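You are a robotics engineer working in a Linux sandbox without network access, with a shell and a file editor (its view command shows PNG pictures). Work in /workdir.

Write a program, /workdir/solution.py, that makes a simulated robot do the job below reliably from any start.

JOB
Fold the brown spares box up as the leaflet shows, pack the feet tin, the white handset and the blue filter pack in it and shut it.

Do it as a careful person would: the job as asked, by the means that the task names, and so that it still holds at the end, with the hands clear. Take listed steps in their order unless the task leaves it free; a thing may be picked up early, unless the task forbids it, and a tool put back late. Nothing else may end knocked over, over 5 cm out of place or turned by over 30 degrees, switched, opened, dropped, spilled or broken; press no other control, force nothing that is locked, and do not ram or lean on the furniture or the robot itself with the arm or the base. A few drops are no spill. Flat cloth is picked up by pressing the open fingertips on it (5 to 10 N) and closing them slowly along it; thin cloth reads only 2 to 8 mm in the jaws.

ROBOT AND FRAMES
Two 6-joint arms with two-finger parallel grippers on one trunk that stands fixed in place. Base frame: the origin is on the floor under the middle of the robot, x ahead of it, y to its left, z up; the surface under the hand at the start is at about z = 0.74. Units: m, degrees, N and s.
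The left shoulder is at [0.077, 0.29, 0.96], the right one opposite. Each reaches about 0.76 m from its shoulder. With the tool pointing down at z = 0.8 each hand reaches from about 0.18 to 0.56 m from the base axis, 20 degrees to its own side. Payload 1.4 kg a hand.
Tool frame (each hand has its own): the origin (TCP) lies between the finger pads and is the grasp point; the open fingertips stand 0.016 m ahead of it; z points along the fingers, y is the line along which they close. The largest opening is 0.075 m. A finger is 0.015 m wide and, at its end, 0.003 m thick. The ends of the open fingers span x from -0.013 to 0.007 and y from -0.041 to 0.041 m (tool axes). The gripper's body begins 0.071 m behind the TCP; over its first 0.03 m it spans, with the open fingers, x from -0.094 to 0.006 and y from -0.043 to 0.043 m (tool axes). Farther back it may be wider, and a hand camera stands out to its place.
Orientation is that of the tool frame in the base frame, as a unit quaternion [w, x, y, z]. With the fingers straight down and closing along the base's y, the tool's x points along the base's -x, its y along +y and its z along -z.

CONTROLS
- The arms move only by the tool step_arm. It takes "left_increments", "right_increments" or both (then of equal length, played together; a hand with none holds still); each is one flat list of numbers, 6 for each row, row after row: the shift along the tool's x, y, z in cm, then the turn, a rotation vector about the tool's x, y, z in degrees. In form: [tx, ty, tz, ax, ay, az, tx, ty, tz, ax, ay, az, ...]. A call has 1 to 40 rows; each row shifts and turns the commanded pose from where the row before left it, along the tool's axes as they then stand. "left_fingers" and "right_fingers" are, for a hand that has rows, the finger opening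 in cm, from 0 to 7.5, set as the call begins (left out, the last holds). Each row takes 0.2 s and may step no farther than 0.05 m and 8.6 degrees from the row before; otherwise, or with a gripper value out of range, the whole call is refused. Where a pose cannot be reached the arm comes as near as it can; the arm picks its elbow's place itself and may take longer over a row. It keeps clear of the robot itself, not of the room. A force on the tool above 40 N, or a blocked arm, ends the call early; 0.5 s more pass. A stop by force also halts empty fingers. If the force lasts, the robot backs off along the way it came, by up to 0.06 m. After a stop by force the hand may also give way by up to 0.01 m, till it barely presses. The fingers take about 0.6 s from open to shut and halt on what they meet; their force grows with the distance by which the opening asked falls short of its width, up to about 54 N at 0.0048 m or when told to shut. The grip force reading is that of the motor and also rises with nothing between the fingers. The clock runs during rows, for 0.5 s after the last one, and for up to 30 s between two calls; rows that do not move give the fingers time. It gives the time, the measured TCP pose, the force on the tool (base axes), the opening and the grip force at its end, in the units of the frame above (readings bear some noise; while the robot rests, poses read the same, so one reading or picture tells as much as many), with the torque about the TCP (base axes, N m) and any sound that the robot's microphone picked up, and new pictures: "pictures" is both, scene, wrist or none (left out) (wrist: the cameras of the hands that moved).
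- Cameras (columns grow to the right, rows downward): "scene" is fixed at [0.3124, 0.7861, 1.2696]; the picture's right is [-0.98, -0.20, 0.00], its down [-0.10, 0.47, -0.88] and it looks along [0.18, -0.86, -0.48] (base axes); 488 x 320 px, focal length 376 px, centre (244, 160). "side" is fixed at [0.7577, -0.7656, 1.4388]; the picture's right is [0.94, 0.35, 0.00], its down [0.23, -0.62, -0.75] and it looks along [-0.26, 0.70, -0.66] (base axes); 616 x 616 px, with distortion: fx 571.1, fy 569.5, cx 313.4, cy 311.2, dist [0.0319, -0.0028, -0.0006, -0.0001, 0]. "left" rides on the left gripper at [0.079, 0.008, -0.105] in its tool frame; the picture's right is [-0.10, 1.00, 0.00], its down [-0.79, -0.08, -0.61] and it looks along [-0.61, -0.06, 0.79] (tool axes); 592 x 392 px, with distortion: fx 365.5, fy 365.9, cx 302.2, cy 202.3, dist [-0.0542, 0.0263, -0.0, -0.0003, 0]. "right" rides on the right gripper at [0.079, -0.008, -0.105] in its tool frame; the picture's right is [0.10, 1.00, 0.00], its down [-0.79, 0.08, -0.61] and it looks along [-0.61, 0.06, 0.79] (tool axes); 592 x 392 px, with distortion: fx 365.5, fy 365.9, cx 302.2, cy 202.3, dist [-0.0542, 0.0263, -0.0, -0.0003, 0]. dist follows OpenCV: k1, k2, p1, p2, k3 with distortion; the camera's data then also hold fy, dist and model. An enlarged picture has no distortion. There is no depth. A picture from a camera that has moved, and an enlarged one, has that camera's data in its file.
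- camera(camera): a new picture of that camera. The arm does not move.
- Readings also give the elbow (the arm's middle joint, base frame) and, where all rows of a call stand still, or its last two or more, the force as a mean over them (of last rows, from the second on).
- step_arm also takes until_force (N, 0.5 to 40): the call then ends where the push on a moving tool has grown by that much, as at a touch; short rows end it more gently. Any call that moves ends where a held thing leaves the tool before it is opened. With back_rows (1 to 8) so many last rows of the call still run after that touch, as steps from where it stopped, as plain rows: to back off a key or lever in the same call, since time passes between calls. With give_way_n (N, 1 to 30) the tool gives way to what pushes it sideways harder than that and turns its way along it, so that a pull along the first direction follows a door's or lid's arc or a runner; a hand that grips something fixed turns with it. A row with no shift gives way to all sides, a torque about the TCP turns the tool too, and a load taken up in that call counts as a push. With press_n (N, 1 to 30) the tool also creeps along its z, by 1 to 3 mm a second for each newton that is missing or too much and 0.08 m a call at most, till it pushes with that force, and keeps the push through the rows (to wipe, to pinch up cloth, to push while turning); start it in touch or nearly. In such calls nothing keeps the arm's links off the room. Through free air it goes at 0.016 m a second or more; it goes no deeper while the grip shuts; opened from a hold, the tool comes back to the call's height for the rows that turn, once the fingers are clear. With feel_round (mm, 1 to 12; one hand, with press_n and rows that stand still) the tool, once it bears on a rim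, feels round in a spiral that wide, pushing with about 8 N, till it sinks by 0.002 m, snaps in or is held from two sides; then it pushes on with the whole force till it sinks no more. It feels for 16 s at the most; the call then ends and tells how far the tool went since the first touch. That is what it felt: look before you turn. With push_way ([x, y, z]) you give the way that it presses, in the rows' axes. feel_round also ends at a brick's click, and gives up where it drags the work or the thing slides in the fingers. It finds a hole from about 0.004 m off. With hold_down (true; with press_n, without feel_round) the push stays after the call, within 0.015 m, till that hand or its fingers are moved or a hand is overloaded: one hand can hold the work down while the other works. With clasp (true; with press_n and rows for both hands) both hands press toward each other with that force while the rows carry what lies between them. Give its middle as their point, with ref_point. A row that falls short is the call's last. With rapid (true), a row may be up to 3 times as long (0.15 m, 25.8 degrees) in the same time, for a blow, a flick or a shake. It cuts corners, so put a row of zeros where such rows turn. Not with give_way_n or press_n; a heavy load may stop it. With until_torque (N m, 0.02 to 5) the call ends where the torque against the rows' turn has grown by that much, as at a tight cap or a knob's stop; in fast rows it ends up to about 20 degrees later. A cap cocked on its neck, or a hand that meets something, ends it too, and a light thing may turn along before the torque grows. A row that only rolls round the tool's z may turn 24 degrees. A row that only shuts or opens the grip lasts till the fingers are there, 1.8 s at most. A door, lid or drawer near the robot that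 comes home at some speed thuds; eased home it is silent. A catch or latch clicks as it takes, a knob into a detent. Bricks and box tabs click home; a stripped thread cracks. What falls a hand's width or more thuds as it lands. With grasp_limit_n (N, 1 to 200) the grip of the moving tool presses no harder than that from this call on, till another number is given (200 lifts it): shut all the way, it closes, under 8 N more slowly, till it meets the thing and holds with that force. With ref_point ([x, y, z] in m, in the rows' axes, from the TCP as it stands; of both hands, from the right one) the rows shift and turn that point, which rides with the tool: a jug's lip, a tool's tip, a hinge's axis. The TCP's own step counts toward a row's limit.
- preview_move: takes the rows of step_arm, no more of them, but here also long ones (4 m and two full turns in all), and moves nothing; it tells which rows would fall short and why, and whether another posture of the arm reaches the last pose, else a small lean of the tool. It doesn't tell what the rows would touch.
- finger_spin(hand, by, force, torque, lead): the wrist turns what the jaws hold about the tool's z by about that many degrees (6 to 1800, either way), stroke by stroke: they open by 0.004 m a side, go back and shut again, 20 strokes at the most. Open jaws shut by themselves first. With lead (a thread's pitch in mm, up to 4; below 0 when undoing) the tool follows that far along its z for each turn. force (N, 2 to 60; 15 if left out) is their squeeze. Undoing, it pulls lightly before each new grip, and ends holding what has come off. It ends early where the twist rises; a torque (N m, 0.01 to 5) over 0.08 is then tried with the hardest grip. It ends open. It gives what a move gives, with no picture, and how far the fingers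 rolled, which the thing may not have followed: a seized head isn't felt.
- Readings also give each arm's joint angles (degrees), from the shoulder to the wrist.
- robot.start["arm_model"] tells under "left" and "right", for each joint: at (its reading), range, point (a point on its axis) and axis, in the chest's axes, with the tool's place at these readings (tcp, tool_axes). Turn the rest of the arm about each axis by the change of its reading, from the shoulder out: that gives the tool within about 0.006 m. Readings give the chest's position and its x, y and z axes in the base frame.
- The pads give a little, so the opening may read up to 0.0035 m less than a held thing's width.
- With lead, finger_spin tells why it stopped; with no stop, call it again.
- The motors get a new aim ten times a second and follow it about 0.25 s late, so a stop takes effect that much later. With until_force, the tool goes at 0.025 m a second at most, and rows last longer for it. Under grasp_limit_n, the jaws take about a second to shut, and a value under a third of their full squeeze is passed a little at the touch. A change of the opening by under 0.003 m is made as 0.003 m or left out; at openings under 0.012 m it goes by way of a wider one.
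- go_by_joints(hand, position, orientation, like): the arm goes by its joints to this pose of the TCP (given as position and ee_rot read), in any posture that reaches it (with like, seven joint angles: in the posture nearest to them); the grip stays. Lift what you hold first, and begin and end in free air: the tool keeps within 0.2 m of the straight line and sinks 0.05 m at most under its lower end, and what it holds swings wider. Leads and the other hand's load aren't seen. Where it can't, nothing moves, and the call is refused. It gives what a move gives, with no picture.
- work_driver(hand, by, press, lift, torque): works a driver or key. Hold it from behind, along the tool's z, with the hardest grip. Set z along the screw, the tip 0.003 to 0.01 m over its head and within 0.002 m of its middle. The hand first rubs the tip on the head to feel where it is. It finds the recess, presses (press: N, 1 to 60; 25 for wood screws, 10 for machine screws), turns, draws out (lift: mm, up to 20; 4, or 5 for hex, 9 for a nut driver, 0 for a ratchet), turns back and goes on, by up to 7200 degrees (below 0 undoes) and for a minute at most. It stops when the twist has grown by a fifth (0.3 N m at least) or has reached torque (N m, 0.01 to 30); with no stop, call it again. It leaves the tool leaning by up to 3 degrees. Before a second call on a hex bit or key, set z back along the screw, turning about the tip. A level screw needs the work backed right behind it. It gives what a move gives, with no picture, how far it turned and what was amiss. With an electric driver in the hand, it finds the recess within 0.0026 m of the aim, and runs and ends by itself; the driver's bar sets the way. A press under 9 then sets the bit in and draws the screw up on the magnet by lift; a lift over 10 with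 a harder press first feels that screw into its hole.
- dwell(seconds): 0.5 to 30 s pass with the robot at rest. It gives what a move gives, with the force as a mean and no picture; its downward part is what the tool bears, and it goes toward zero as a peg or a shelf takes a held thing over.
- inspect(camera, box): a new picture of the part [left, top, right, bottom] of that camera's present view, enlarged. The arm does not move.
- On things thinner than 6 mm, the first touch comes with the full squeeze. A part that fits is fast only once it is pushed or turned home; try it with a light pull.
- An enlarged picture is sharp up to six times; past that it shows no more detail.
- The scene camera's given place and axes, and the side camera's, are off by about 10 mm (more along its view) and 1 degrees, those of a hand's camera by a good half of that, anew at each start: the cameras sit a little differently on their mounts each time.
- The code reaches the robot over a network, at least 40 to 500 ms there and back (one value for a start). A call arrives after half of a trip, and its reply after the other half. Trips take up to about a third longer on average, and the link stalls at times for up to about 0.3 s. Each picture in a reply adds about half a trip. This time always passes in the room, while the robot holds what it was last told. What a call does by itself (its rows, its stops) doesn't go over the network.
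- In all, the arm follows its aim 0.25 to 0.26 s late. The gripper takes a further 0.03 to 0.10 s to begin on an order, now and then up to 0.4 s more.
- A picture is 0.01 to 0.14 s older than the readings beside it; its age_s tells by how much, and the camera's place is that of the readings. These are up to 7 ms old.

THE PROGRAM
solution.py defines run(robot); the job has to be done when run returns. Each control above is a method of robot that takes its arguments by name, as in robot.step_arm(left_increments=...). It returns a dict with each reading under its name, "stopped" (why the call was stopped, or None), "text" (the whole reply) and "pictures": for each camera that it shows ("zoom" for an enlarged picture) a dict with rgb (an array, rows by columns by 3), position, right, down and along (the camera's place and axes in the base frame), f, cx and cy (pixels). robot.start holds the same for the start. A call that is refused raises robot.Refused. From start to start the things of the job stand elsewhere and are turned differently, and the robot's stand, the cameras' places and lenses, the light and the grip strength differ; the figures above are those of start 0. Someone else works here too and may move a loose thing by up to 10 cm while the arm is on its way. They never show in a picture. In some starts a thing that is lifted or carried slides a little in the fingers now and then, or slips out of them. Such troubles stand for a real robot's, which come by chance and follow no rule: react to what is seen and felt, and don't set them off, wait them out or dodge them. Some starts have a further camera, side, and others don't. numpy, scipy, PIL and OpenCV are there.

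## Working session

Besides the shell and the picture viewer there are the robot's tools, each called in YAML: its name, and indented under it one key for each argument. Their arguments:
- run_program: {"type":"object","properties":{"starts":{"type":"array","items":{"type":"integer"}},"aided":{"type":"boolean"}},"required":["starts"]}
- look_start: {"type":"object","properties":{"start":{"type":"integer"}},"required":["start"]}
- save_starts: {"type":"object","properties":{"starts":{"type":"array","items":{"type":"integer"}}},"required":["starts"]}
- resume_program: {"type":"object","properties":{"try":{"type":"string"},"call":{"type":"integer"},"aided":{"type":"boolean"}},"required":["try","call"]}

Start 0 reads:
t: 0.0
left_position: [0.3143, 0.1222, 0.9507]
left_ee_rot: [0.008, 0.005, 1.0, -0.002]
left_force: [-0.4, -0.5, -0.6]
left_ft_torque: [0.0, 0.02, -0.01]
left_gripper_width: 0.0751
left_finger_force: 0.0
left_joint angles: [30.9, 15.9, 0.0, 92.9, 70.3, 90.2, 30.4]
left_elbow: [0.1391, 0.252, 1.2141]
right_position: [0.3439, -0.1848, 0.9518]
right_ee_rot: [-0.008, -0.006, 1.0, 0.007]
right_force: [-0.3, 0.2, -0.9]
right_ft_torque: [0.04, 0.01, 0.0]
right_gripper_width: 0.0751
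right_finger_force: 0.1
right_joint angles: [19.0, 17.4, 0.0, 91.0, 72.2, 89.0, 18.3]
right_elbow: [0.153, -0.2681, 1.2119]
chest position: [0.0002, -0.0002, 0.96]
chest axes: [[1.0, -0.0004, 0.0], [0.0004, 1.0, 0.0], [0.0, 0.0, 1.0]]
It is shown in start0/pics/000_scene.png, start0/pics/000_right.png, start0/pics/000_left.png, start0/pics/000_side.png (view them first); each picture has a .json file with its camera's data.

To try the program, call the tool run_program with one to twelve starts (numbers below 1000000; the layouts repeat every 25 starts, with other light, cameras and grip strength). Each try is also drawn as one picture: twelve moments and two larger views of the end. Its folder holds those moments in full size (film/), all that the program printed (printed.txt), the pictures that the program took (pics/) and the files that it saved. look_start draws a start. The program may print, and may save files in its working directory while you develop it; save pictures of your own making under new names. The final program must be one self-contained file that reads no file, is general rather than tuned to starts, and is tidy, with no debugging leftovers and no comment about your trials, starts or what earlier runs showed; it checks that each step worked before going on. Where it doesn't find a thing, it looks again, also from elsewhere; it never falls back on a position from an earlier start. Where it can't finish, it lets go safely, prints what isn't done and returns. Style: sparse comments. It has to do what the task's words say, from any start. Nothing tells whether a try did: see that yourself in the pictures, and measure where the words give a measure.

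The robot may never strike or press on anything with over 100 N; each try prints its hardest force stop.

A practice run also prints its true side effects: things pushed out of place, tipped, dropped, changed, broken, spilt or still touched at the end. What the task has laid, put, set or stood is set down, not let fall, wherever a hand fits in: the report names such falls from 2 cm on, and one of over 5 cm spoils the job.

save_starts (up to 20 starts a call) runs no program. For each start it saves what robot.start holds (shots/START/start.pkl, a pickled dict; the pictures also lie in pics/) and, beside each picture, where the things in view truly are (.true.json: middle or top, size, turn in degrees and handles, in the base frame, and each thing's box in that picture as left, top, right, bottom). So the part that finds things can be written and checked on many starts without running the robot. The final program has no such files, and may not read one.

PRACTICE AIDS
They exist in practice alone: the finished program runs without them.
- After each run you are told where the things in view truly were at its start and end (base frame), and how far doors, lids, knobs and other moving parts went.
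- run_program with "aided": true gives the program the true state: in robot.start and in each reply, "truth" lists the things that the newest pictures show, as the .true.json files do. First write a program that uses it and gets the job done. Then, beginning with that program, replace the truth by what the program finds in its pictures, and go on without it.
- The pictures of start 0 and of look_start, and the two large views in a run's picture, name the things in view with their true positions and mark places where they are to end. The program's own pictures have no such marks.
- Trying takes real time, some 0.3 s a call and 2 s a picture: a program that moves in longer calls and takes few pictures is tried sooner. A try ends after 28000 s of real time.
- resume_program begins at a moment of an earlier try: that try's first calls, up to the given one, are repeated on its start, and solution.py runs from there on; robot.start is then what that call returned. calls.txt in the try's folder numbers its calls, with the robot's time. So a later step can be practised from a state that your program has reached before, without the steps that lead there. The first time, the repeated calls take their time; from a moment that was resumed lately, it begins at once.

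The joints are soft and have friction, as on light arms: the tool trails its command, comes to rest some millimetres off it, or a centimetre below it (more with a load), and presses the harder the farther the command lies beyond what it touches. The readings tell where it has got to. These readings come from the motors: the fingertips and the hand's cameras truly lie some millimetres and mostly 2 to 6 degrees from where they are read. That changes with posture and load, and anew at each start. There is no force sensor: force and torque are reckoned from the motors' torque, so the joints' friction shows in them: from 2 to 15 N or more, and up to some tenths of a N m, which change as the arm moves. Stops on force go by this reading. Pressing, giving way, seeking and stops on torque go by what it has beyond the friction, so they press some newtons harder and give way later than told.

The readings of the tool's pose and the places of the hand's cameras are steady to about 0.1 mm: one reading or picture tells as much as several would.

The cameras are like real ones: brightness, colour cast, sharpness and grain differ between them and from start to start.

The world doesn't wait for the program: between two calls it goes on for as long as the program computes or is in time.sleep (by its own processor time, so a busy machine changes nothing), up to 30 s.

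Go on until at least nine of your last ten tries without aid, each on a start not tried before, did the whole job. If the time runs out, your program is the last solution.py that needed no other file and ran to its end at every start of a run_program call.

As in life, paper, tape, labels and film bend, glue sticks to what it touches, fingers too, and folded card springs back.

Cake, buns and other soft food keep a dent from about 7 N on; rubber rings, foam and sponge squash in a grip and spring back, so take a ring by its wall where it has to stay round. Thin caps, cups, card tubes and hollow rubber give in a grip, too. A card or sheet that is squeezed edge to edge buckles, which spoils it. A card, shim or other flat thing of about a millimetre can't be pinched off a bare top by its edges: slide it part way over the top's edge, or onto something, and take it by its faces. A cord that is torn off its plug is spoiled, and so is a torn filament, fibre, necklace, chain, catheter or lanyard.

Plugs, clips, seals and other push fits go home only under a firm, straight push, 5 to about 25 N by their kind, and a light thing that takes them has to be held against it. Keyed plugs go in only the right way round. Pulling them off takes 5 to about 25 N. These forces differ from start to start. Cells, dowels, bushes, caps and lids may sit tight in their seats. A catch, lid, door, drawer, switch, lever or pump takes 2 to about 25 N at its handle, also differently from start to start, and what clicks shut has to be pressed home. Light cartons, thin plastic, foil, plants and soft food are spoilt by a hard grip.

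```bash
cd /workdir; ls -laR . | head -50; cat start0/pics/*.json; nproc; free -g; python3 --version
```

```text
.:
total 16
drwxr-xr-x  4 agent agent 4096 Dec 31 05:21 .
drwxr-xr-x 22 root  root  4096 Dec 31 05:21 ..
drwxr-xr-x  2 agent agent 4096 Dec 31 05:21 pics
drwxr-xr-x  3 agent agent 4096 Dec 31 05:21 start0

./pics:
total 8
drwxr-xr-x 2 agent agent 4096 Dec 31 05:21 .
drwxr-xr-x 4 agent agent 4096 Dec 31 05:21 ..

./start0:
total 12
drwxr-xr-x 3 agent agent 4096 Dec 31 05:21 .
drwxr-xr-x 4 agent agent 4096 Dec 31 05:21 ..
drwxr-xr-x 2 agent agent 4096 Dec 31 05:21 pics

./start0/pics:
total 1360
drwxr-xr-x 2 agent agent   4096 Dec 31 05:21 .
drwxr-xr-x 3 agent agent   4096 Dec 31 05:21 ..
-rw-r--r-- 1 agent agent    276 Jan  1  1970 000_left.json
-rw-r--r-- 1 agent agent 271766 Jan  1  1970 000_left.png
-rw-r--r-- 1 agent agent    274 Jan  1  1970 000_right.json
-rw-r--r-- 1 agent agent 304260 Jan  1  1970 000_right.png
-rw-r--r-- 1 agent agent    199 Jan  1  1970 000_scene.json
-rw-r--r-- 1 agent agent 267905 Jan  1  1970 000_scene.png
-rw-r--r-- 1 agent agent    275 Jan  1  1970 000_side.json
-rw-r--r-- 1 agent agent 514068 Jan  1  1970 000_side.png
{"position": [0.2336, 0.131, 1.0535], "right": [0.1078, 0.9942, -0.0037], "down": [0.7767, -0.0819, 0.6246], "along": [0.6207, -0.0701, -0.7809], "f": 365.5, "cx": 302.2, "cy": 202.3, "fy": 365.9, "dist": [-0.0542, 0.0263, -0.0, -0.0003, 0], "model": "radial", "age_s": 0.042}{"position": [0.2664, -0.1939, 1.0586], "right": [-0.1086, 0.994, 0.0147], "down": [0.796, 0.0781, 0.6002], "along": [0.5954, 0.0769, -0.7997], "f": 365.5, "cx": 302.2, "cy": 202.3, "fy": 365.9, "dist": [-0.0542, 0.0263, -0.0, -0.0003, 0], "model": "radial", "age_s": 0.035}{"position": [0.3124, 0.7861, 1.2696], "right": [-0.9793, -0.2024, 0.0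], "down": [-0.0969, 0.4689, -0.8779], "along": [0.1777, -0.8598, -0.4788], "f": 376.3, "cx": 244.0, "cy": 160.0, "age_s": 0.041}{"position": [0.7577, -0.7656, 1.4388], "right": [0.9362, 0.3515, 0.0], "down": [0.2334, -0.6217, -0.7477], "along": [-0.2628, 0.7, -0.6641], "f": 571.1, "cx": 313.4, "cy": 311.2, "fy": 569.5, "dist": [0.0319, -0.0028, -0.0006, -0.0001, 0], "model": "radial", "age_s": 0.053}2
               total        used        free      shared  buff/cache   available
Mem:               3           0           3           0           0           3
Swap:              0           0           0
Python 3.13.15
```

View /workdir/start0/pics/000_scene.png

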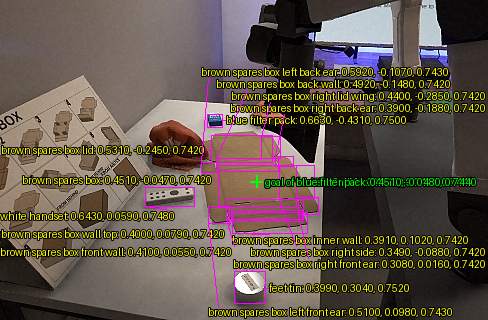

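View /workdir/start0/pics/000_right.png

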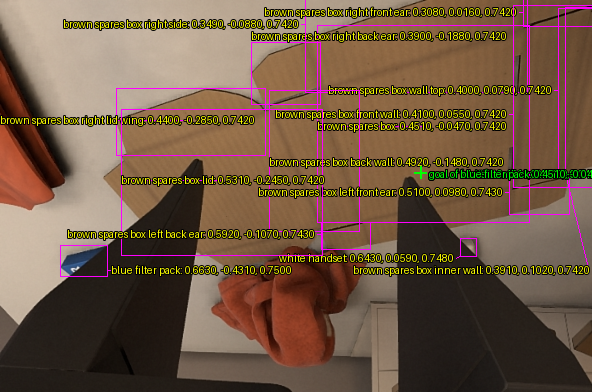

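View /workdir/start0/pics/000_left.png

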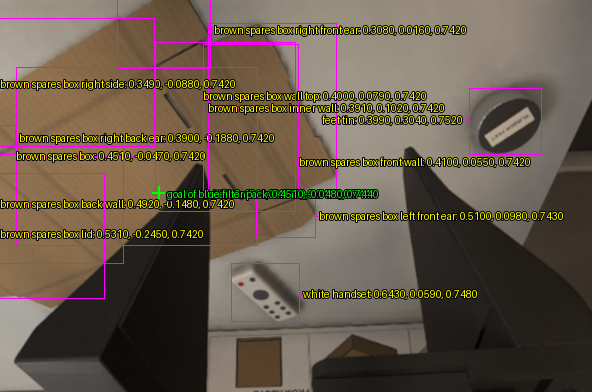

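View /workdir/start0/pics/000_side.png

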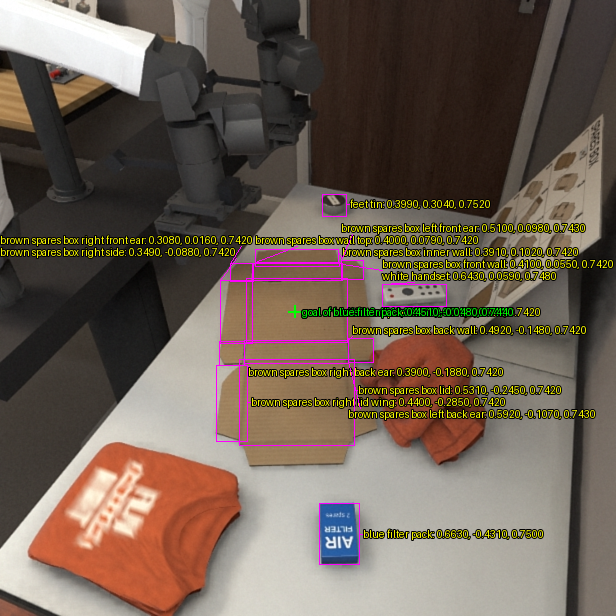

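save_starts:
  starts: [0,1,2,3,4,5,6,7,8,9,10,11,12,13,14,15,16,17,18,19]

```text
shots/0: start.pkl, pics/000_scene.true.json, pics/000_right.true.json, pics/000_left.true.json, pics/000_side.true.json
shots/1: start.pkl, pics/000_scene.true.json, pics/000_right.true.json, pics/000_left.true.json, pics/000_side.true.json
shots/2: start.pkl, pics/000_scene.true.json, pics/000_right.true.json, pics/000_left.true.json, pics/000_side.true.json
shots/3: start.pkl, pics/000_scene.true.json, pics/000_right.true.json, pics/000_left.true.json, pics/000_side.true.json
shots/4: start.pkl, pics/000_scene.true.json, pics/000_right.true.json, pics/000_left.true.json, pics/000_side.true.json
shots/5: start.pkl, pics/000_scene.true.json, pics/000_right.true.json, pics/000_left.true.json, pics/000_side.true.json
shots/6: start.pkl, pics/000_scene.true.json, pics/000_right.true.json, pics/000_left.true.json, pics/000_side.true.json
shots/7: start.pkl, pics/000_scene.true.json, pics/000_right.true.json, pics/000_left.true.json, pics/000_side.true.json
shots/8: start.pkl, pics/000_scene.true.json, pics/000_right.true.json, pics/000_left.true.json, pics/000_side.true.json
shots/9: start.pkl, pics/000_scene.true.json, pics/000_right.true.json, pics/000_left.true.json, pics/000_side.true.json
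shots/10: start.pkl, pics/000_scene.true.json, pics/000_right.true.json, pics/000_left.true.json, pics/000_side.true.json
shots/11: start.pkl, pics/000_scene.true.json, pics/000_right.true.json, pics/000_left.true.json, pics/000_side.true.json
shots/12: start.pkl, pics/000_scene.true.json, pics/000_right.true.json, pics/000_left.true.json, pics/000_side.true.json
shots/13: start.pkl, pics/000_scene.true.json, pics/000_right.true.json, pics/000_left.true.json, pics/000_side.true.json
shots/14: start.pkl, pics/000_scene.true.json, pics/000_right.true.json, pics/000_left.true.json, pics/000_side.true.json
shots/15: start.pkl, pics/000_scene.true.json, pics/000_right.true.json, pics/000_left.true.json, pics/000_side.true.json
shots/16: start.pkl, pics/000_scene.true.json, pics/000_right.true.json, pics/000_left.true.json, pics/000_side.true.json
shots/17: start.pkl, pics/000_scene.true.json, pics/000_right.true.json, pics/000_left.true.json, pics/000_side.true.json
shots/18: start.pkl, pics/000_scene.true.json, pics/000_right.true.json, pics/000_left.true.json, pics/000_side.true.json
shots/19: start.pkl, pics/000_scene.true.json, pics/000_right.true.json, pics/000_left.true.json, pics/000_side.true.json
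```

save_starts:
  starts: [20,21,22,23,24]

```text
shots/20: start.pkl, pics/000_scene.true.json, pics/000_right.true.json, pics/000_left.true.json, pics/000_side.true.json
shots/21: start.pkl, pics/000_scene.true.json, pics/000_right.true.json, pics/000_left.true.json, pics/000_side.true.json
shots/22: start.pkl, pics/000_scene.true.json, pics/000_right.true.json, pics/000_left.true.json, pics/000_side.true.json
shots/23: start.pkl, pics/000_scene.true.json, pics/000_right.true.json, pics/000_left.true.json, pics/000_side.true.json
shots/24: start.pkl, pics/000_scene.true.json, pics/000_right.true.json, pics/000_left.true.json, pics/000_side.true.json
```

```bash
cd /workdir; ls -R shots/0; cat shots/0/pics/000_side.true.json; python3 -c "
import pickle
d=pickle.load(open('shots/0/start.pkl','rb'))
for k,v in d.items():
    if k=='pictures':
        for c,p in v.items(): print(c,{a:(b if a!='rgb' else b.shape) for a,b in p.items()})
    else: print(k,v)
"; pip list 2>/dev/null; which gcc g++ cc
```

```text
shots/0:
pics
start.pkl

shots/0/pics:
000_left.json
000_left.png
000_left.true.json
000_right.json
000_right.png
000_right.true.json
000_scene.json
000_scene.png
000_scene.true.json
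000_side.json
000_side.png
000_side.true.json
{"time_s": 0.0, "things": [{"name": "brown spares box", "centre": [0.451, -0.047, 0.742], "size": [0.173, 0.173, 0.003], "yaw": -158.0, "tilt": 0, "foot_top_z": [0.74, 0.744], "box": [246, 278, 347, 342]}, {"name": "feet tin", "centre": [0.399, 0.304, 0.752], "size": [0.055, 0.055, 0.024], "yaw": -49.0, "tilt": 0, "foot_top_z": [0.74, 0.764], "box": [322, 194, 346, 216]}, {"name": "brown spares box inside", "top": [0.451, -0.048, 0.744], "size": [0.146, 0.136], "yaw": -158.0}, {"name": "white handset", "centre": [0.643, 0.059, 0.748], "size": [0.038, 0.115, 0.017], "yaw": 117.0, "tilt": 0, "foot_top_z": [0.74, 0.757], "box": [382, 284, 446, 306]}, {"name": "blue filter pack", "centre": [0.663, -0.431, 0.75], "size": [0.045, 0.07, 0.02], "yaw": -158.0, "tilt": 0, "foot_top_z": [0.74, 0.76], "box": [319, 503, 359, 564]}, {"name": "brown spares box right back ear", "centre": [0.39, -0.188, 0.742], "handles": [[0.401, -0.204, 0.742]], "moves": "turns", "axis": [-0.93, -0.37, 0.0], "pivot": [0.38, -0.165, 0.742], "now": -0.0, "shut_open": [90.0, 0.0], "box": [219, 341, 244, 365]}, {"name": "brown spares box inner wall", "centre": [0.391, 0.102, 0.742], "handles": [[0.385, 0.115, 0.742]], "moves": "turns", "axis": [0.93, 0.37, 0.01], "pivot": [0.399, 0.082, 0.742], "now": -0.0, "shut_open": [90.0, 0.0], "box": [255, 249, 338, 263]}, {"name": "brown spares box right side", "centre": [0.349, -0.088, 0.742], "moves": "turns", "axis": [-0.37, 0.93, 0.0], "pivot": [0.371, -0.079, 0.742], "now": 0.1, "shut_open": [90.0, 0.0], "box": [220, 280, 252, 343]}, {"name": "brown spares box wall top", "centre": [0.4, 0.079, 0.742], "moves": "turns", "axis": [0.93, 0.37, 0.01], "pivot": [0.401, 0.075, 0.742], "now": -0.0, "shut_open": [90.0, 0.0],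 "box": [255, 262, 339, 266]}, {"name": "brown spares box right front ear", "centre": [0.308, 0.016, 0.742], "handles": [[0.303, 0.038, 0.742]], "moves": "turns", "axis": [0.93, 0.37, 0.0], "pivot": [0.318, -0.011, 0.742], "now": 0.0, "shut_open": [90.0, 0.0], "box": [230, 263, 253, 281]}, {"name": "brown spares box front wall", "centre": [0.41, 0.055, 0.742], "moves": "turns", "axis": [0.93, 0.37, 0.01], "pivot": [0.418, 0.033, 0.742], "now": -0.0, "shut_open": [90.0, 0.0], "box": [252, 263, 342, 280]}, {"name": "brown spares box right lid wing", "centre": [0.44, -0.285, 0.742], "handles": [[0.433, -0.298, 0.742]], "moves": "turns", "axis": [-0.37, 0.93, 0.0], "pivot": [0.455, -0.275, 0.742], "now": 0.0, "shut_open": [90.0, 0.0], "box": [216, 365, 247, 441]}, {"name": "brown spares box back wall", "centre": [0.492, -0.148, 0.742], "moves": "turns", "axis": [-0.93, -0.37, -0.01], "pivot": [0.483, -0.127, 0.742], "now": 0.0, "shut_open": [90.0, 0.0], "box": [244, 340, 348, 363]}, {"name": "brown spares box left front ear", "centre": [0.51, 0.098, 0.743], "handles": [[0.493, 0.115, 0.743]], "moves": "turns", "axis": [0.93, 0.37, 0.01], "pivot": [0.521, 0.071, 0.743], "now": -0.0, "shut_open": [90.0, 0.0], "box": [341, 260, 363, 279]}, {"name": "brown spares box lid", "centre": [0.531, -0.245, 0.742], "moves": "turns", "axis": [-0.93, -0.37, -0.01], "pivot": [0.5, -0.169, 0.742], "now": -0.0, "shut_open": [90.0, 0.0], "box": [239, 359, 354, 445]}, {"name": "brown spares box left back ear", "centre": [0.592, -0.107, 0.743], "handles": [[0.591, -0.128, 0.743]], "moves": "turns", "axis": [-0.93, -0.37, -0.01], "pivot": [0.584, -0.083, 0.743], "now": -0.0, "shut_open": [90.0, 0.0], "box": [348, 338, 373, 362]}]}stopped None
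text t: 0.0
left_position: [0.3143, 0.1222, 0.9507]
left_ee_rot: [0.008, 0.005, 1.0, -0.002]
left_force: [-0.4, -0.5, -0.6]
left_ft_torque: [0.0, 0.02, -0.01]
left_gripper_width: 0.0751
left_finger_force: 0.0
left_joint angles: [30.9, 15.9, 0.0, 92.9, 70.3, 90.2, 30.4]
left_elbow: [0.1391, 0.252, 1.2141]
right_position: [0.3439, -0.1848, 0.9518]
right_ee_rot: [-0.008, -0.006, 1.0, 0.007]
right_force: [-0.3, 0.2, -0.9]
right_ft_torque: [0.04, 0.01, 0.0]
right_gripper_width: 0.0751
right_finger_force: 0.1
right_joint angles: [19.0, 17.4, 0.0, 91.0, 72.2, 89.0, 18.3]
right_elbow: [0.153, -0.2681, 1.2119]
chest position: [0.0002, -0.0002, 0.96]
chest axes: [[1.0, -0.0004, 0.0], [0.0004, 1.0, 0.0], [0.0, 0.0, 1.0]]
t 0.0
left_position [0.3143, 0.1222, 0.9507]
left_ee_rot [0.008, 0.005, 1.0, -0.002]
left_force [-0.4, -0.5, -0.6]
left_ft_torque [0.0, 0.02, -0.01]
left_gripper_width 0.0751
left_finger_force 0.0
left_joint angles [30.9, 15.9, 0.0, 92.9, 70.3, 90.2, 30.4]
left_elbow [0.1391, 0.252, 1.2141]
right_position [0.3439, -0.1848, 0.9518]
right_ee_rot [-0.008, -0.006, 1.0, 0.007]
right_force [-0.3, 0.2, -0.9]
right_ft_torque [0.04, 0.01, 0.0]
right_gripper_width 0.0751
right_finger_force 0.1
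right_joint angles [19.0, 17.4, 0.0, 91.0, 72.2, 89.0, 18.3]
right_elbow [0.153, -0.2681, 1.2119]
chest position [0.0002, -0.0002, 0.96]
chest axes [[1.0, -0.0004, 0.0], [0.0004, 1.0, 0.0], [0.0, 0.0, 1.0]]
scene {'position': array([0.3124, 0.7861, 1.2696]), 'right': array([-0.9793, -0.2024,  0.    ]), 'down': array([-0.0969,  0.4689, -0.8779]), 'along': array([ 0.1777, -0.8598, -0.4788]), 'f': 376.3, 'cx': 244.0, 'cy': 160.0, 'age_s': 0.041, 'rgb': (320, 488, 3)}
right {'position': array([ 0.2664, -0.1939,  1.0586]), 'right': array([-0.1086,  0.994 ,  0.0147]), 'down': array([0.796 , 0.0781, 0.6002]), 'along': array([ 0.5954,  0.0769, -0.7997]), 'f': 365.5, 'cx': 302.2, 'cy': 202.3, 'fy': 365.9, 'dist': array([-0.0542,  0.0263, -0.    , -0.0003,  0.    ]), 'model': 'radial', 'age_s': 0.035, 'rgb': (392, 592, 3)}
left {'position': array([0.2336, 0.131 , 1.0535]), 'right': array([ 0.1078,  0.9942, -0.0037]), 'down': array([ 0.7767, -0.0819,  0.6246]), 'along': array([ 0.6207, -0.0701, -0.7809]), 'f': 365.5, 'cx': 302.2, 'cy': 202.3, 'fy': 365.9, 'dist': array([-0.0542,  0.0263, -0.    , -0.0003,  0.    ]), 'model': 'radial', 'age_s': 0.042, 'rgb': (392, 592, 3)}
side {'position': array([ 0.7577, -0.7656,  1.4388]), 'right': array([0.9362, 0.3515, 0.    ]), 'down': array([ 0.2334, -0.6217, -0.7477]), 'along': array([-0.2628,  0.7   , -0.6641]), 'f': 571.1, 'cx': 313.4, 'cy': 311.2, 'fy': 569.5, 'dist': array([ 0.0319, -0.0028, -0.0006, -0.0001,  0.    ]), 'model': 'radial', 'age_s': 0.053, 'rgb': (616, 616, 3)}
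arm_model {'left': {'at': [30.94, 15.92, 0.0, 92.88, 70.3, 90.25, 30.37], 'range': [[-148.0, 173.0], [-88.0, 118.0], [0.0, 0.0], [2.0, 175.0], [-88.0, 88.0], [2.0, 178.0], [-118.0, 118.0]], 'point': [[0.06, 0.3, -0.0409], [0.0771, 0.2897, 0.0], [0.0771, 0.2897, 0.0], [0.1393, 0.2525, 0.2539], [0.3548, 0.1233, 0.2317], [0.3896, 0.1024, 0.1583], [0.3563, 0.1225, 0.1224]], 'axis': [[0.0, 0.0, -1.0], [0.5142, 0.8577, 0.0], [0.0, 0.0, 0.0], [0.5142, 0.8577, 0.0], [0.5142, 0.8577, 0.0], [0.8576, -0.5141, 0.0157], [-0.0157, 0.0044, 0.9999]], 'slides': [False, False, False, False, False, False, False], 'tcp': [0.3144, 0.1224, -0.0093], 'tool_axes': [[-0.9998, 0.01, -0.0157], [0.01, 0.9999, -0.0042], [0.0157, -0.0044, -0.9999]]}, 'right': {'at': [18.95, 17.39, 0.0, 91.03, 72.19, 88.95, 18.28], 'range': [[-148.0, 173.0], [-88.0, 118.0], [0.0, 0.0], [2.0, 175.0], [-88.0, 88.0], [2.0, 178.0], [-118.0, 118.0]], 'point': [[0.06, -0.3, -0.0409], [0.0789, -0.2935, 0.0], [0.0789, -0.2935, 0.0], [0.1536, -0.2679, 0.2519], [0.3913, -0.1862, 0.2314], [0.4279, -0.1737, 0.157], [0.39, -0.186, 0.1221]], 'axis': [[0.0, 0.0, 1.0], [-0.3248, 0.9458, 0.0], [0.0, 0.0, 0.0], [-0.3248, 0.9458, 0.0], [-0.3248, 0.9458, 0.0], [-0.9457, -0.3247, 0.0108], [-0.0162, 0.0138, -0.9998]], 'slides': [False, False, False, False, False, False, False], 'tcp': [0.3439, -0.1847, -0.0081], 'tool_axes': [[-0.9998, -0.0118, 0.016], [-0.0115, 0.9998, 0.014], [-0.0162, 0.0138, -0.9998]]}}which: no gcc in (/usr/local/sbin:/usr/local/bin:/usr/sbin:/usr/bin:/sbin:/bin)
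which: no g++ in (/usr/local/sbin:/usr/local/bin:/usr/sbin:/usr/bin:/sbin:/bin)
which: no cc in (/usr/local/sbin:/usr/local/bin:/usr/sbin:/usr/bin:/sbin:/bin)
```

View /workdir/shots/0/pics/000_side.png

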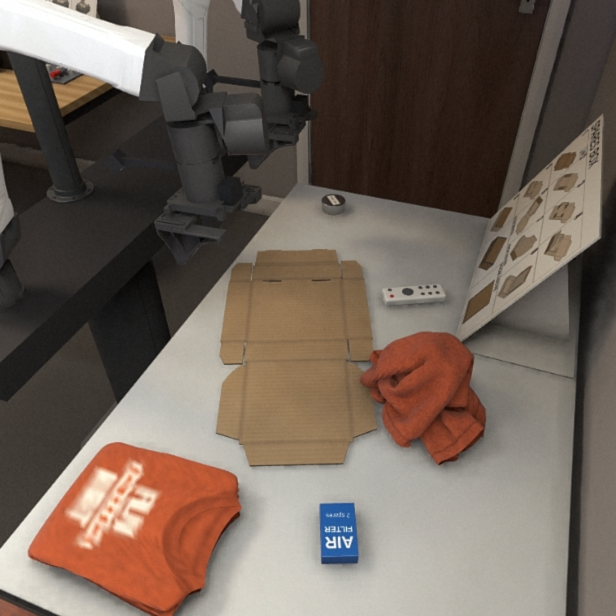

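View /workdir/shots/0/pics/000_scene.png

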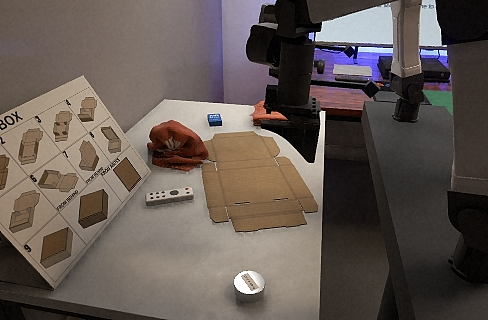

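```bash
cd /workdir; mkdir -p tools view; cat > tools/mont.py <<'E'
import sys
from PIL import Image, ImageDraw
def mont(files,out,cols,scale=1.0,labels=None):
    ims=[Image.open(f).convert('RGB') if isinstance(f,str) else Image.fromarray(f) for f in files]
    w=int(max(i.width for i in ims)*scale);h=int(max(i.height for i in ims)*scale)
    rows=(len(ims)+cols-1)//cols
    M=Image.new('RGB',(w*cols,h*rows))
    for k,i in enumerate(ims):
        i=i.resize((int(i.width*scale),int(i.height*scale)),Image.LANCZOS)
        d=ImageDraw.Draw(i); t=labels[k] if labels else (files[k][-30:] if isinstance(files[k],str) else str(k))
        d.rectangle([0,0,6*len(t)+4,12],fill=(0,0,0)); d.text((2,1),t,fill=(255,255,0))
        M.paste(i,((k%cols)*w,(k//cols)*h))
    M.save(out)
if __name__=='__main__':
    mont(sys.argv[4:],sys.argv[1],int(sys.argv[2]),float(sys.argv[3]))
E
python3 tools/mont.py view/a.png 4 0.75 $(for i in $(seq 1 12); do echo shots/$i/pics/000_side.png; done)
python3 tools/mont.py view/b.png 4 0.75 $(for i in $(seq 13 24); do echo shots/$i/pics/000_side.png; done)
python3 tools/mont.py view/c.png 4 1 $(for i in $(seq 1 12); do echo shots/$i/pics/000_scene.png; done)
python3 tools/mont.py view/d.png 4 1 $(for i in $(seq 13 24); do echo shots/$i/pics/000_scene.png; done)
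python3 - <<'E'
import json,glob,pickle
for s in range(25):
    T={}
    for f in glob.glob(f'shots/{s}/pics/*.true.json'):
        for t in json.load(open(f))['things']: T[t['name']]=t
    d=pickle.load(open(f'shots/{s}/start.pkl','rb'))
    print(s,d['chest position'],d['pictures']['scene']['position'],d['pictures']['scene']['rgb'].shape,d['pictures']['side']['position'],d['pictures']['left']['rgb'].shape,d['pictures']['left']['f'])
    for n,t in T.items():
        if 'moves' not in t: print('    ',n,t.get('centre',t.get('top')),t['size'],t['yaw'])
E
python3 -c "
import importlib
for m in ['numpy','scipy','cv2','PIL','mujoco','matplotlib','torch','sklearn','skimage','numba']:
    try: print(m,importlib.import_module(m).__version__)
    except Exception as e: print(m,'no')"
```

```text
0 [0.0002, -0.0002, 0.96] [0.3124 0.7861 1.2696] (320, 488, 3) [ 0.7577 -0.7656  1.4388] (392, 592, 3) 365.5
     brown spares box [0.451, -0.047, 0.742] [0.173, 0.173, 0.003] -158.0
     feet tin [0.399, 0.304, 0.752] [0.055, 0.055, 0.024] -49.0
     brown spares box inside [0.451, -0.048, 0.744] [0.146, 0.136] -158.0
     white handset [0.643, 0.059, 0.748] [0.038, 0.115, 0.017] 117.0
     blue filter pack [0.663, -0.431, 0.75] [0.045, 0.07, 0.02] -158.0
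1 [-0.0001, 0.0, 0.96] [0.0295 0.8255 1.1635] (320, 488, 3) [ 0.2982 -0.6073  1.4926] (392, 592, 3) 365.5
     brown spares box [0.443, 0.077, 0.741] [0.173, 0.173, 0.003] 173.0
     feet tin [0.393, 0.348, 0.752] [0.055, 0.055, 0.024] 29.0
     brown spares box inside [0.442, 0.075, 0.743] [0.146, 0.136] 173.0
     white handset [0.449, 0.454, 0.748] [0.038, 0.115, 0.017] 94.0
     blue filter pack [0.602, -0.309, 0.75] [0.045, 0.07, 0.02] -2.0
2 [0.0, -0.0, 0.96] [-0.0862 -0.9387  1.0801] (320, 488, 3) [0.2242 0.6688 1.4517] (392, 592, 3) 365.5
     brown spares box [0.486, -0.096, 0.743] [0.173, 0.173, 0.003] -153.0
     feet tin [0.347, 0.265, 0.752] [0.055, 0.055, 0.024] -26.0
     brown spares box inside [0.487, -0.098, 0.744] [0.146, 0.136] -153.0
     white handset [0.562, 0.229, 0.748] [0.038, 0.115, 0.017] -47.0
     blue filter pack [0.683, -0.515, 0.75] [0.045, 0.07, 0.02] -149.0
3 [-0.0, 0.0001, 0.96] [0.1209 0.8495 1.177 ] (320, 488, 3) [ 0.5681 -1.0604  1.6566] (392, 592, 3) 365.5
     brown spares box [0.321, 0.081, 0.741] [0.173, 0.173, 0.003] -176.0
     feet tin [0.461, 0.286, 0.752] [0.055, 0.055, 0.024] 37.0
     brown spares box inside [0.321, 0.079, 0.743] [0.146, 0.136] -176.0
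     white handset [0.391, 0.383, 0.748] [0.038, 0.115, 0.017] 98.0
     blue filter pack [0.599, -0.431, 0.75] [0.045, 0.07, 0.02] 82.0
4 [-0.0001, 0.0, 0.96] [ 0.2924 -0.7206  1.229 ] (320, 488, 3) [0.5643 0.6622 1.6012] (392, 592, 3) 365.5
     brown spares box [0.376, 0.128, 0.741] [0.173, 0.173, 0.003] -176.0
     feet tin [0.429, 0.456, 0.752] [0.055, 0.055, 0.024] 81.0
     brown spares box inside [0.376, 0.126, 0.743] [0.146, 0.136] -176.0
     white handset [0.567, 0.338, 0.748] [0.038, 0.115, 0.017] -6.0
     blue filter pack [0.561, -0.25, 0.75] [0.045, 0.07, 0.02] -161.0
5 [-0.0, -0.0001, 0.96] [0.3233 0.8258 1.2664] (320, 488, 3) [ 0.5793 -0.6405  1.5789] (392, 592, 3) 365.5
     brown spares box [0.375, -0.078, 0.741] [0.173, 0.173, 0.003] -9.0
     feet tin [0.53, 0.306, 0.752] [0.055, 0.055, 0.024] -3.0
     brown spares box inside [0.376, -0.076, 0.743] [0.146, 0.136] -9.0
     white handset [0.319, 0.347, 0.748] [0.038, 0.115, 0.017] -96.0
     blue filter pack [0.645, -0.396, 0.75] [0.045, 0.07, 0.02] 90.0
6 [-0.0, 0.0001, 0.9602] [-0.0991  1.1076  1.1413] (320, 488, 3) [-0.3852  1.1197  1.795 ] (392, 592, 3) 365.5
     brown spares box [0.431, 0.081, 0.741] [0.173, 0.173, 0.003] -167.0
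     feet tin [0.407, 0.351, 0.752] [0.055, 0.055, 0.024] 27.0
     brown spares box inside [0.432, 0.079, 0.743] [0.146, 0.136] -167.0
     white handset [0.618, 0.263, 0.748] [0.038, 0.115, 0.017] -150.0
     blue filter pack [0.748, -0.3, 0.75] [0.045, 0.07, 0.02] 41.0
7 [0.0001, -0.0, 0.9598] [ 0.014  -1.0347  1.4446] (320, 488, 3) [0.2678 0.7402 1.6489] (392, 592, 3) 365.5
     brown spares box [0.382, 0.06, 0.741] [0.173, 0.173, 0.003] 174.0
     feet tin [0.56, 0.257, 0.752] [0.055, 0.055, 0.024] 84.0
     brown spares box inside [0.382, 0.058, 0.743] [0.146, 0.136] 174.0
     white handset [0.553, 0.37, 0.748] [0.038, 0.115, 0.017] 144.0
     blue filter pack [0.742, -0.308, 0.75] [0.045, 0.07, 0.02] 169.0
8 [-0.0001, 0.0, 0.9599] [-0.078   0.7286  1.2627] (320, 488, 3) [0.2926 0.8117 1.9442] (392, 592, 3) 365.5
     brown spares box [0.526, 0.09, 0.741] [0.173, 0.173, 0.003] -174.0
     feet tin [0.414, 0.321, 0.752] [0.055, 0.055, 0.024] 152.0
     brown spares box inside [0.526, 0.088, 0.743] [0.146, 0.136] -174.0
     white handset [0.571, 0.379, 0.748] [0.038, 0.115, 0.017] -115.0
     blue filter pack [0.682, -0.334, 0.75] [0.045, 0.07, 0.02] -129.0
9 [0.0, 0.0001, 0.9601] [0.3427 0.8721 1.1226] (320, 488, 3) [0.152  0.6618 1.934 ] (392, 592, 3) 365.5
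     brown spares box [0.468, 0.132, 0.741] [0.173, 0.173, 0.003] -169.0
     feet tin [0.587, 0.355, 0.752] [0.055, 0.055, 0.024] 19.0
     brown spares box inside [0.468, 0.13, 0.743] [0.146, 0.136] -169.0
     white handset [0.657, 0.123, 0.748] [0.038, 0.115, 0.017] -179.0
     blue filter pack [0.747, -0.378, 0.75] [0.045, 0.07, 0.02] 108.0
10 [0.0001, -0.0, 0.9601] [0.0576 0.9075 1.1684] (320, 488, 3) [0.204  1.0065 1.7671] (392, 592, 3) 365.5
     brown spares box [0.336, -0.061, 0.742] [0.173, 0.173, 0.003] 8.0
     feet tin [0.223, 0.359, 0.752] [0.055, 0.055, 0.024] -129.0
     brown spares box inside [0.336, -0.06, 0.744] [0.146, 0.136] 8.0
     white handset [0.418, 0.329, 0.748] [0.038, 0.115, 0.017] 151.0
     blue filter pack [0.644, -0.32, 0.75] [0.045, 0.07, 0.02] 79.0
11 [-0.0, -0.0001, 0.96] [ 0.0121 -0.6886  1.076 ] (320, 488, 3) [ 0.0922 -0.3515  1.5947] (392, 592, 3) 365.5
     brown spares box [0.482, 0.05, 0.741] [0.173, 0.173, 0.003] 160.0
     feet tin [0.63, 0.345, 0.752] [0.055, 0.055, 0.024] -61.0
     brown spares box inside [0.481, 0.048, 0.743] [0.146, 0.136] 160.0
     white handset [0.409, 0.289, 0.748] [0.038, 0.115, 0.017] -88.0
     blue filter pack [0.684, -0.303, 0.75] [0.045, 0.07, 0.02] -180.0
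12 [0.0001, -0.0, 0.96] [ 0.1369 -0.6976  1.1721] (320, 488, 3) [0.4802 0.7261 1.6113] (392, 592, 3) 365.5
     brown spares box [0.414, 0.143, 0.741] [0.173, 0.173, 0.003] 173.0
     feet tin [0.498, 0.509, 0.752] [0.055, 0.055, 0.024] -17.0
     brown spares box inside [0.413, 0.141, 0.743] [0.146, 0.136] 173.0
     white handset [0.34, 0.431, 0.748] [0.038, 0.115, 0.017] 99.0
     blue filter pack [0.656, -0.238, 0.75] [0.045, 0.07, 0.02] 155.0
13 [-0.0, -0.0001, 0.9598] [ 0.1109 -0.7191  1.1223] (320, 488, 3) [0.1318 1.1532 1.5364] (392, 592, 3) 365.5
     brown spares box [0.434, 0.121, 0.741] [0.173, 0.173, 0.003] 166.0
     feet tin [0.374, 0.392, 0.752] [0.055, 0.055, 0.024] 33.0
     brown spares box inside [0.433, 0.119, 0.743] [0.146, 0.136] 166.0
     white handset [0.548, 0.425, 0.748] [0.038, 0.115, 0.017] -33.0
     blue filter pack [0.617, -0.231, 0.75] [0.045, 0.07, 0.02] -34.0
14 [0.0, -0.0001, 0.96] [-0.0839  0.8468  1.0582] (320, 488, 3) [0.577  0.81   1.4554] (392, 592, 3) 365.5
     brown spares box [0.417, 0.161, 0.741] [0.173, 0.173, 0.003] 177.0
     feet tin [0.351, 0.437, 0.752] [0.055, 0.055, 0.024] -13.0
     brown spares box inside [0.417, 0.159, 0.743] [0.146, 0.136] 177.0
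     white handset [0.591, 0.382, 0.748] [0.038, 0.115, 0.017] -72.0
     blue filter pack [0.663, -0.333, 0.75] [0.045, 0.07, 0.02] 74.0
15 [0.0, 0.0002, 0.9599] [0.0873 0.8334 1.0676] (320, 488, 3) [ 0.7304 -0.5704  1.5315] (392, 592, 3) 365.5
     brown spares box [0.435, -0.009, 0.741] [0.173, 0.173, 0.003] 177.0
     feet tin [0.398, 0.29, 0.752] [0.055, 0.055, 0.024] 73.0
     brown spares box inside [0.434, -0.011, 0.743] [0.146, 0.136] 177.0
     white handset [0.517, 0.375, 0.748] [0.038, 0.115, 0.017] 100.0
     blue filter pack [0.634, -0.351, 0.75] [0.045, 0.07, 0.02] -37.0
16 [0.0001, -0.0, 0.96] [0.1118 0.9295 1.1133] (320, 488, 3) [-0.1539  0.896   1.6699] (392, 592, 3) 365.5
     brown spares box [0.479, 0.176, 0.741] [0.173, 0.173, 0.003] -169.0
     feet tin [0.449, 0.451, 0.752] [0.055, 0.055, 0.024] 146.0
     brown spares box inside [0.479, 0.174, 0.743] [0.146, 0.136] -169.0
     white handset [0.7, 0.175, 0.748] [0.038, 0.115, 0.017] 42.0
     blue filter pack [0.681, -0.163, 0.75] [0.045, 0.07, 0.02] -136.0
17 [0.0001, -0.0, 0.9601] [0.2673 0.8418 1.2862] (320, 488, 3) [ 0.4965 -1.0726  1.5599] (392, 592, 3) 365.5
     brown spares box [0.323, 0.026, 0.741] [0.173, 0.173, 0.003] -168.0
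     feet tin [0.288, 0.267, 0.752] [0.055, 0.055, 0.024] 79.0
     brown spares box inside [0.324, 0.024, 0.743] [0.146, 0.136] -168.0
     white handset [0.469, 0.334, 0.748] [0.038, 0.115, 0.017] -110.0
     blue filter pack [0.714, -0.306, 0.75] [0.045, 0.07, 0.02] 127.0
18 [-0.0001, -0.0001, 0.9601] [-0.0574  1.1313  1.1857] (320, 488, 3) [ 0.0768 -0.6898  1.3549] (392, 592, 3) 365.5
     brown spares box [0.41, 0.045, 0.741] [0.173, 0.173, 0.003] 175.0
     feet tin [0.372, 0.309, 0.752] [0.055, 0.055, 0.024] 58.0
     brown spares box inside [0.41, 0.043, 0.743] [0.146, 0.136] 175.0
     white handset [0.515, 0.287, 0.748] [0.038, 0.115, 0.017] 50.0
     blue filter pack [0.622, -0.298, 0.75] [0.045, 0.07, 0.02] -168.0
19 [0.0, 0.0001, 0.96] [0.0243 0.8947 1.0771] (320, 488, 3) [ 0.5788 -0.5003  1.5813] (392, 592, 3) 365.5
     brown spares box [0.454, 0.121, 0.741] [0.173, 0.173, 0.003] -159.0
     feet tin [0.391, 0.432, 0.752] [0.055, 0.055, 0.024] 167.0
     brown spares box inside [0.454, 0.119, 0.743] [0.146, 0.136] -159.0
     white handset [0.526, 0.434, 0.748] [0.038, 0.115, 0.017] -26.0
     blue filter pack [0.663, -0.268, 0.75] [0.045, 0.07, 0.02] 69.0
20 [-0.0, -0.0, 0.9599] [ 0.6125 -0.8761  1.1616] (320, 488, 3) [0.1803 0.6778 1.5044] (392, 592, 3) 365.5
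     brown spares box [0.316, -0.091, 0.742] [0.173, 0.173, 0.003] 16.0
     feet tin [0.254, 0.312, 0.752] [0.055, 0.055, 0.024] 23.0
     brown spares box inside [0.316, -0.089, 0.743] [0.146, 0.136] 16.0
     white handset [0.418, 0.247, 0.748] [0.038, 0.115, 0.017] -100.0
     blue filter pack [0.63, -0.354, 0.75] [0.045, 0.07, 0.02] 41.0
21 [-0.0001, -0.0, 0.96] [0.2927 1.0428 1.2084] (320, 488, 3) [ 0.2218 -0.5756  1.4976] (392, 592, 3) 365.5
     brown spares box [0.415, 0.247, 0.741] [0.173, 0.173, 0.003] 172.0
     feet tin [0.342, 0.509, 0.752] [0.055, 0.055, 0.024] 56.0
     brown spares box inside [0.415, 0.245, 0.743] [0.146, 0.136] 172.0
     white handset [0.505, 0.494, 0.748] [0.038, 0.115, 0.017] 107.0
     blue filter pack [0.751, -0.213, 0.75] [0.045, 0.07, 0.02] -173.0
22 [0.0002, 0.0003, 0.9599] [-0.0765  0.8141  1.1724] (320, 488, 3) [ 0.6679 -0.3587  1.6302] (392, 592, 3) 365.5
     brown spares box [0.397, 0.123, 0.741] [0.173, 0.173, 0.003] 170.0
     feet tin [0.353, 0.431, 0.752] [0.055, 0.055, 0.024] 100.0
     brown spares box inside [0.397, 0.121, 0.743] [0.146, 0.136] 170.0
     white handset [0.54, 0.379, 0.748] [0.038, 0.115, 0.017] 109.0
     blue filter pack [0.514, -0.229, 0.75] [0.045, 0.07, 0.02] -96.0
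23 [0.0001, 0.0002, 0.96] [0.4355 0.9644 1.2327] (320, 488, 3) [0.1958 0.9662 1.7985] (392, 592, 3) 365.5
     brown spares box [0.532, 0.082, 0.741] [0.173, 0.173, 0.003] 144.0
     feet tin [0.488, 0.383, 0.752] [0.055, 0.055, 0.024] 80.0
     brown spares box inside [0.531, 0.08, 0.743] [0.146, 0.136] 144.0
     white handset [0.489, 0.286, 0.748] [0.038, 0.115, 0.017] 100.0
     blue filter pack [0.727, -0.289, 0.75] [0.045, 0.07, 0.02] -154.0
     folded orange t-shirt [0.533, -0.408, 0.771] [0.189, 0.229, 0.021] -89.0
24 [0.0001, -0.0, 0.96] [0.1224 0.895  1.1899] (320, 488, 3) [-0.4938  1.2013  1.7462] (392, 592, 3) 365.5
     brown spares box [0.408, 0.124, 0.741] [0.173, 0.173, 0.003] -173.0
     feet tin [0.326, 0.359, 0.752] [0.055, 0.055, 0.024] 166.0
     brown spares box inside [0.408, 0.122, 0.743] [0.146, 0.136] -173.0
     white handset [0.479, 0.388, 0.748] [0.038, 0.115, 0.017] 23.0
     blue filter pack [0.741, -0.34, 0.75] [0.045, 0.07, 0.02] -52.0
numpy 2.3.5
scipy 1.16.1
cv2 4.12.0
PIL 12.3.0
mujoco 3.10.0
matplotlib no
torch no
sklearn no
skimage no
numba no
```

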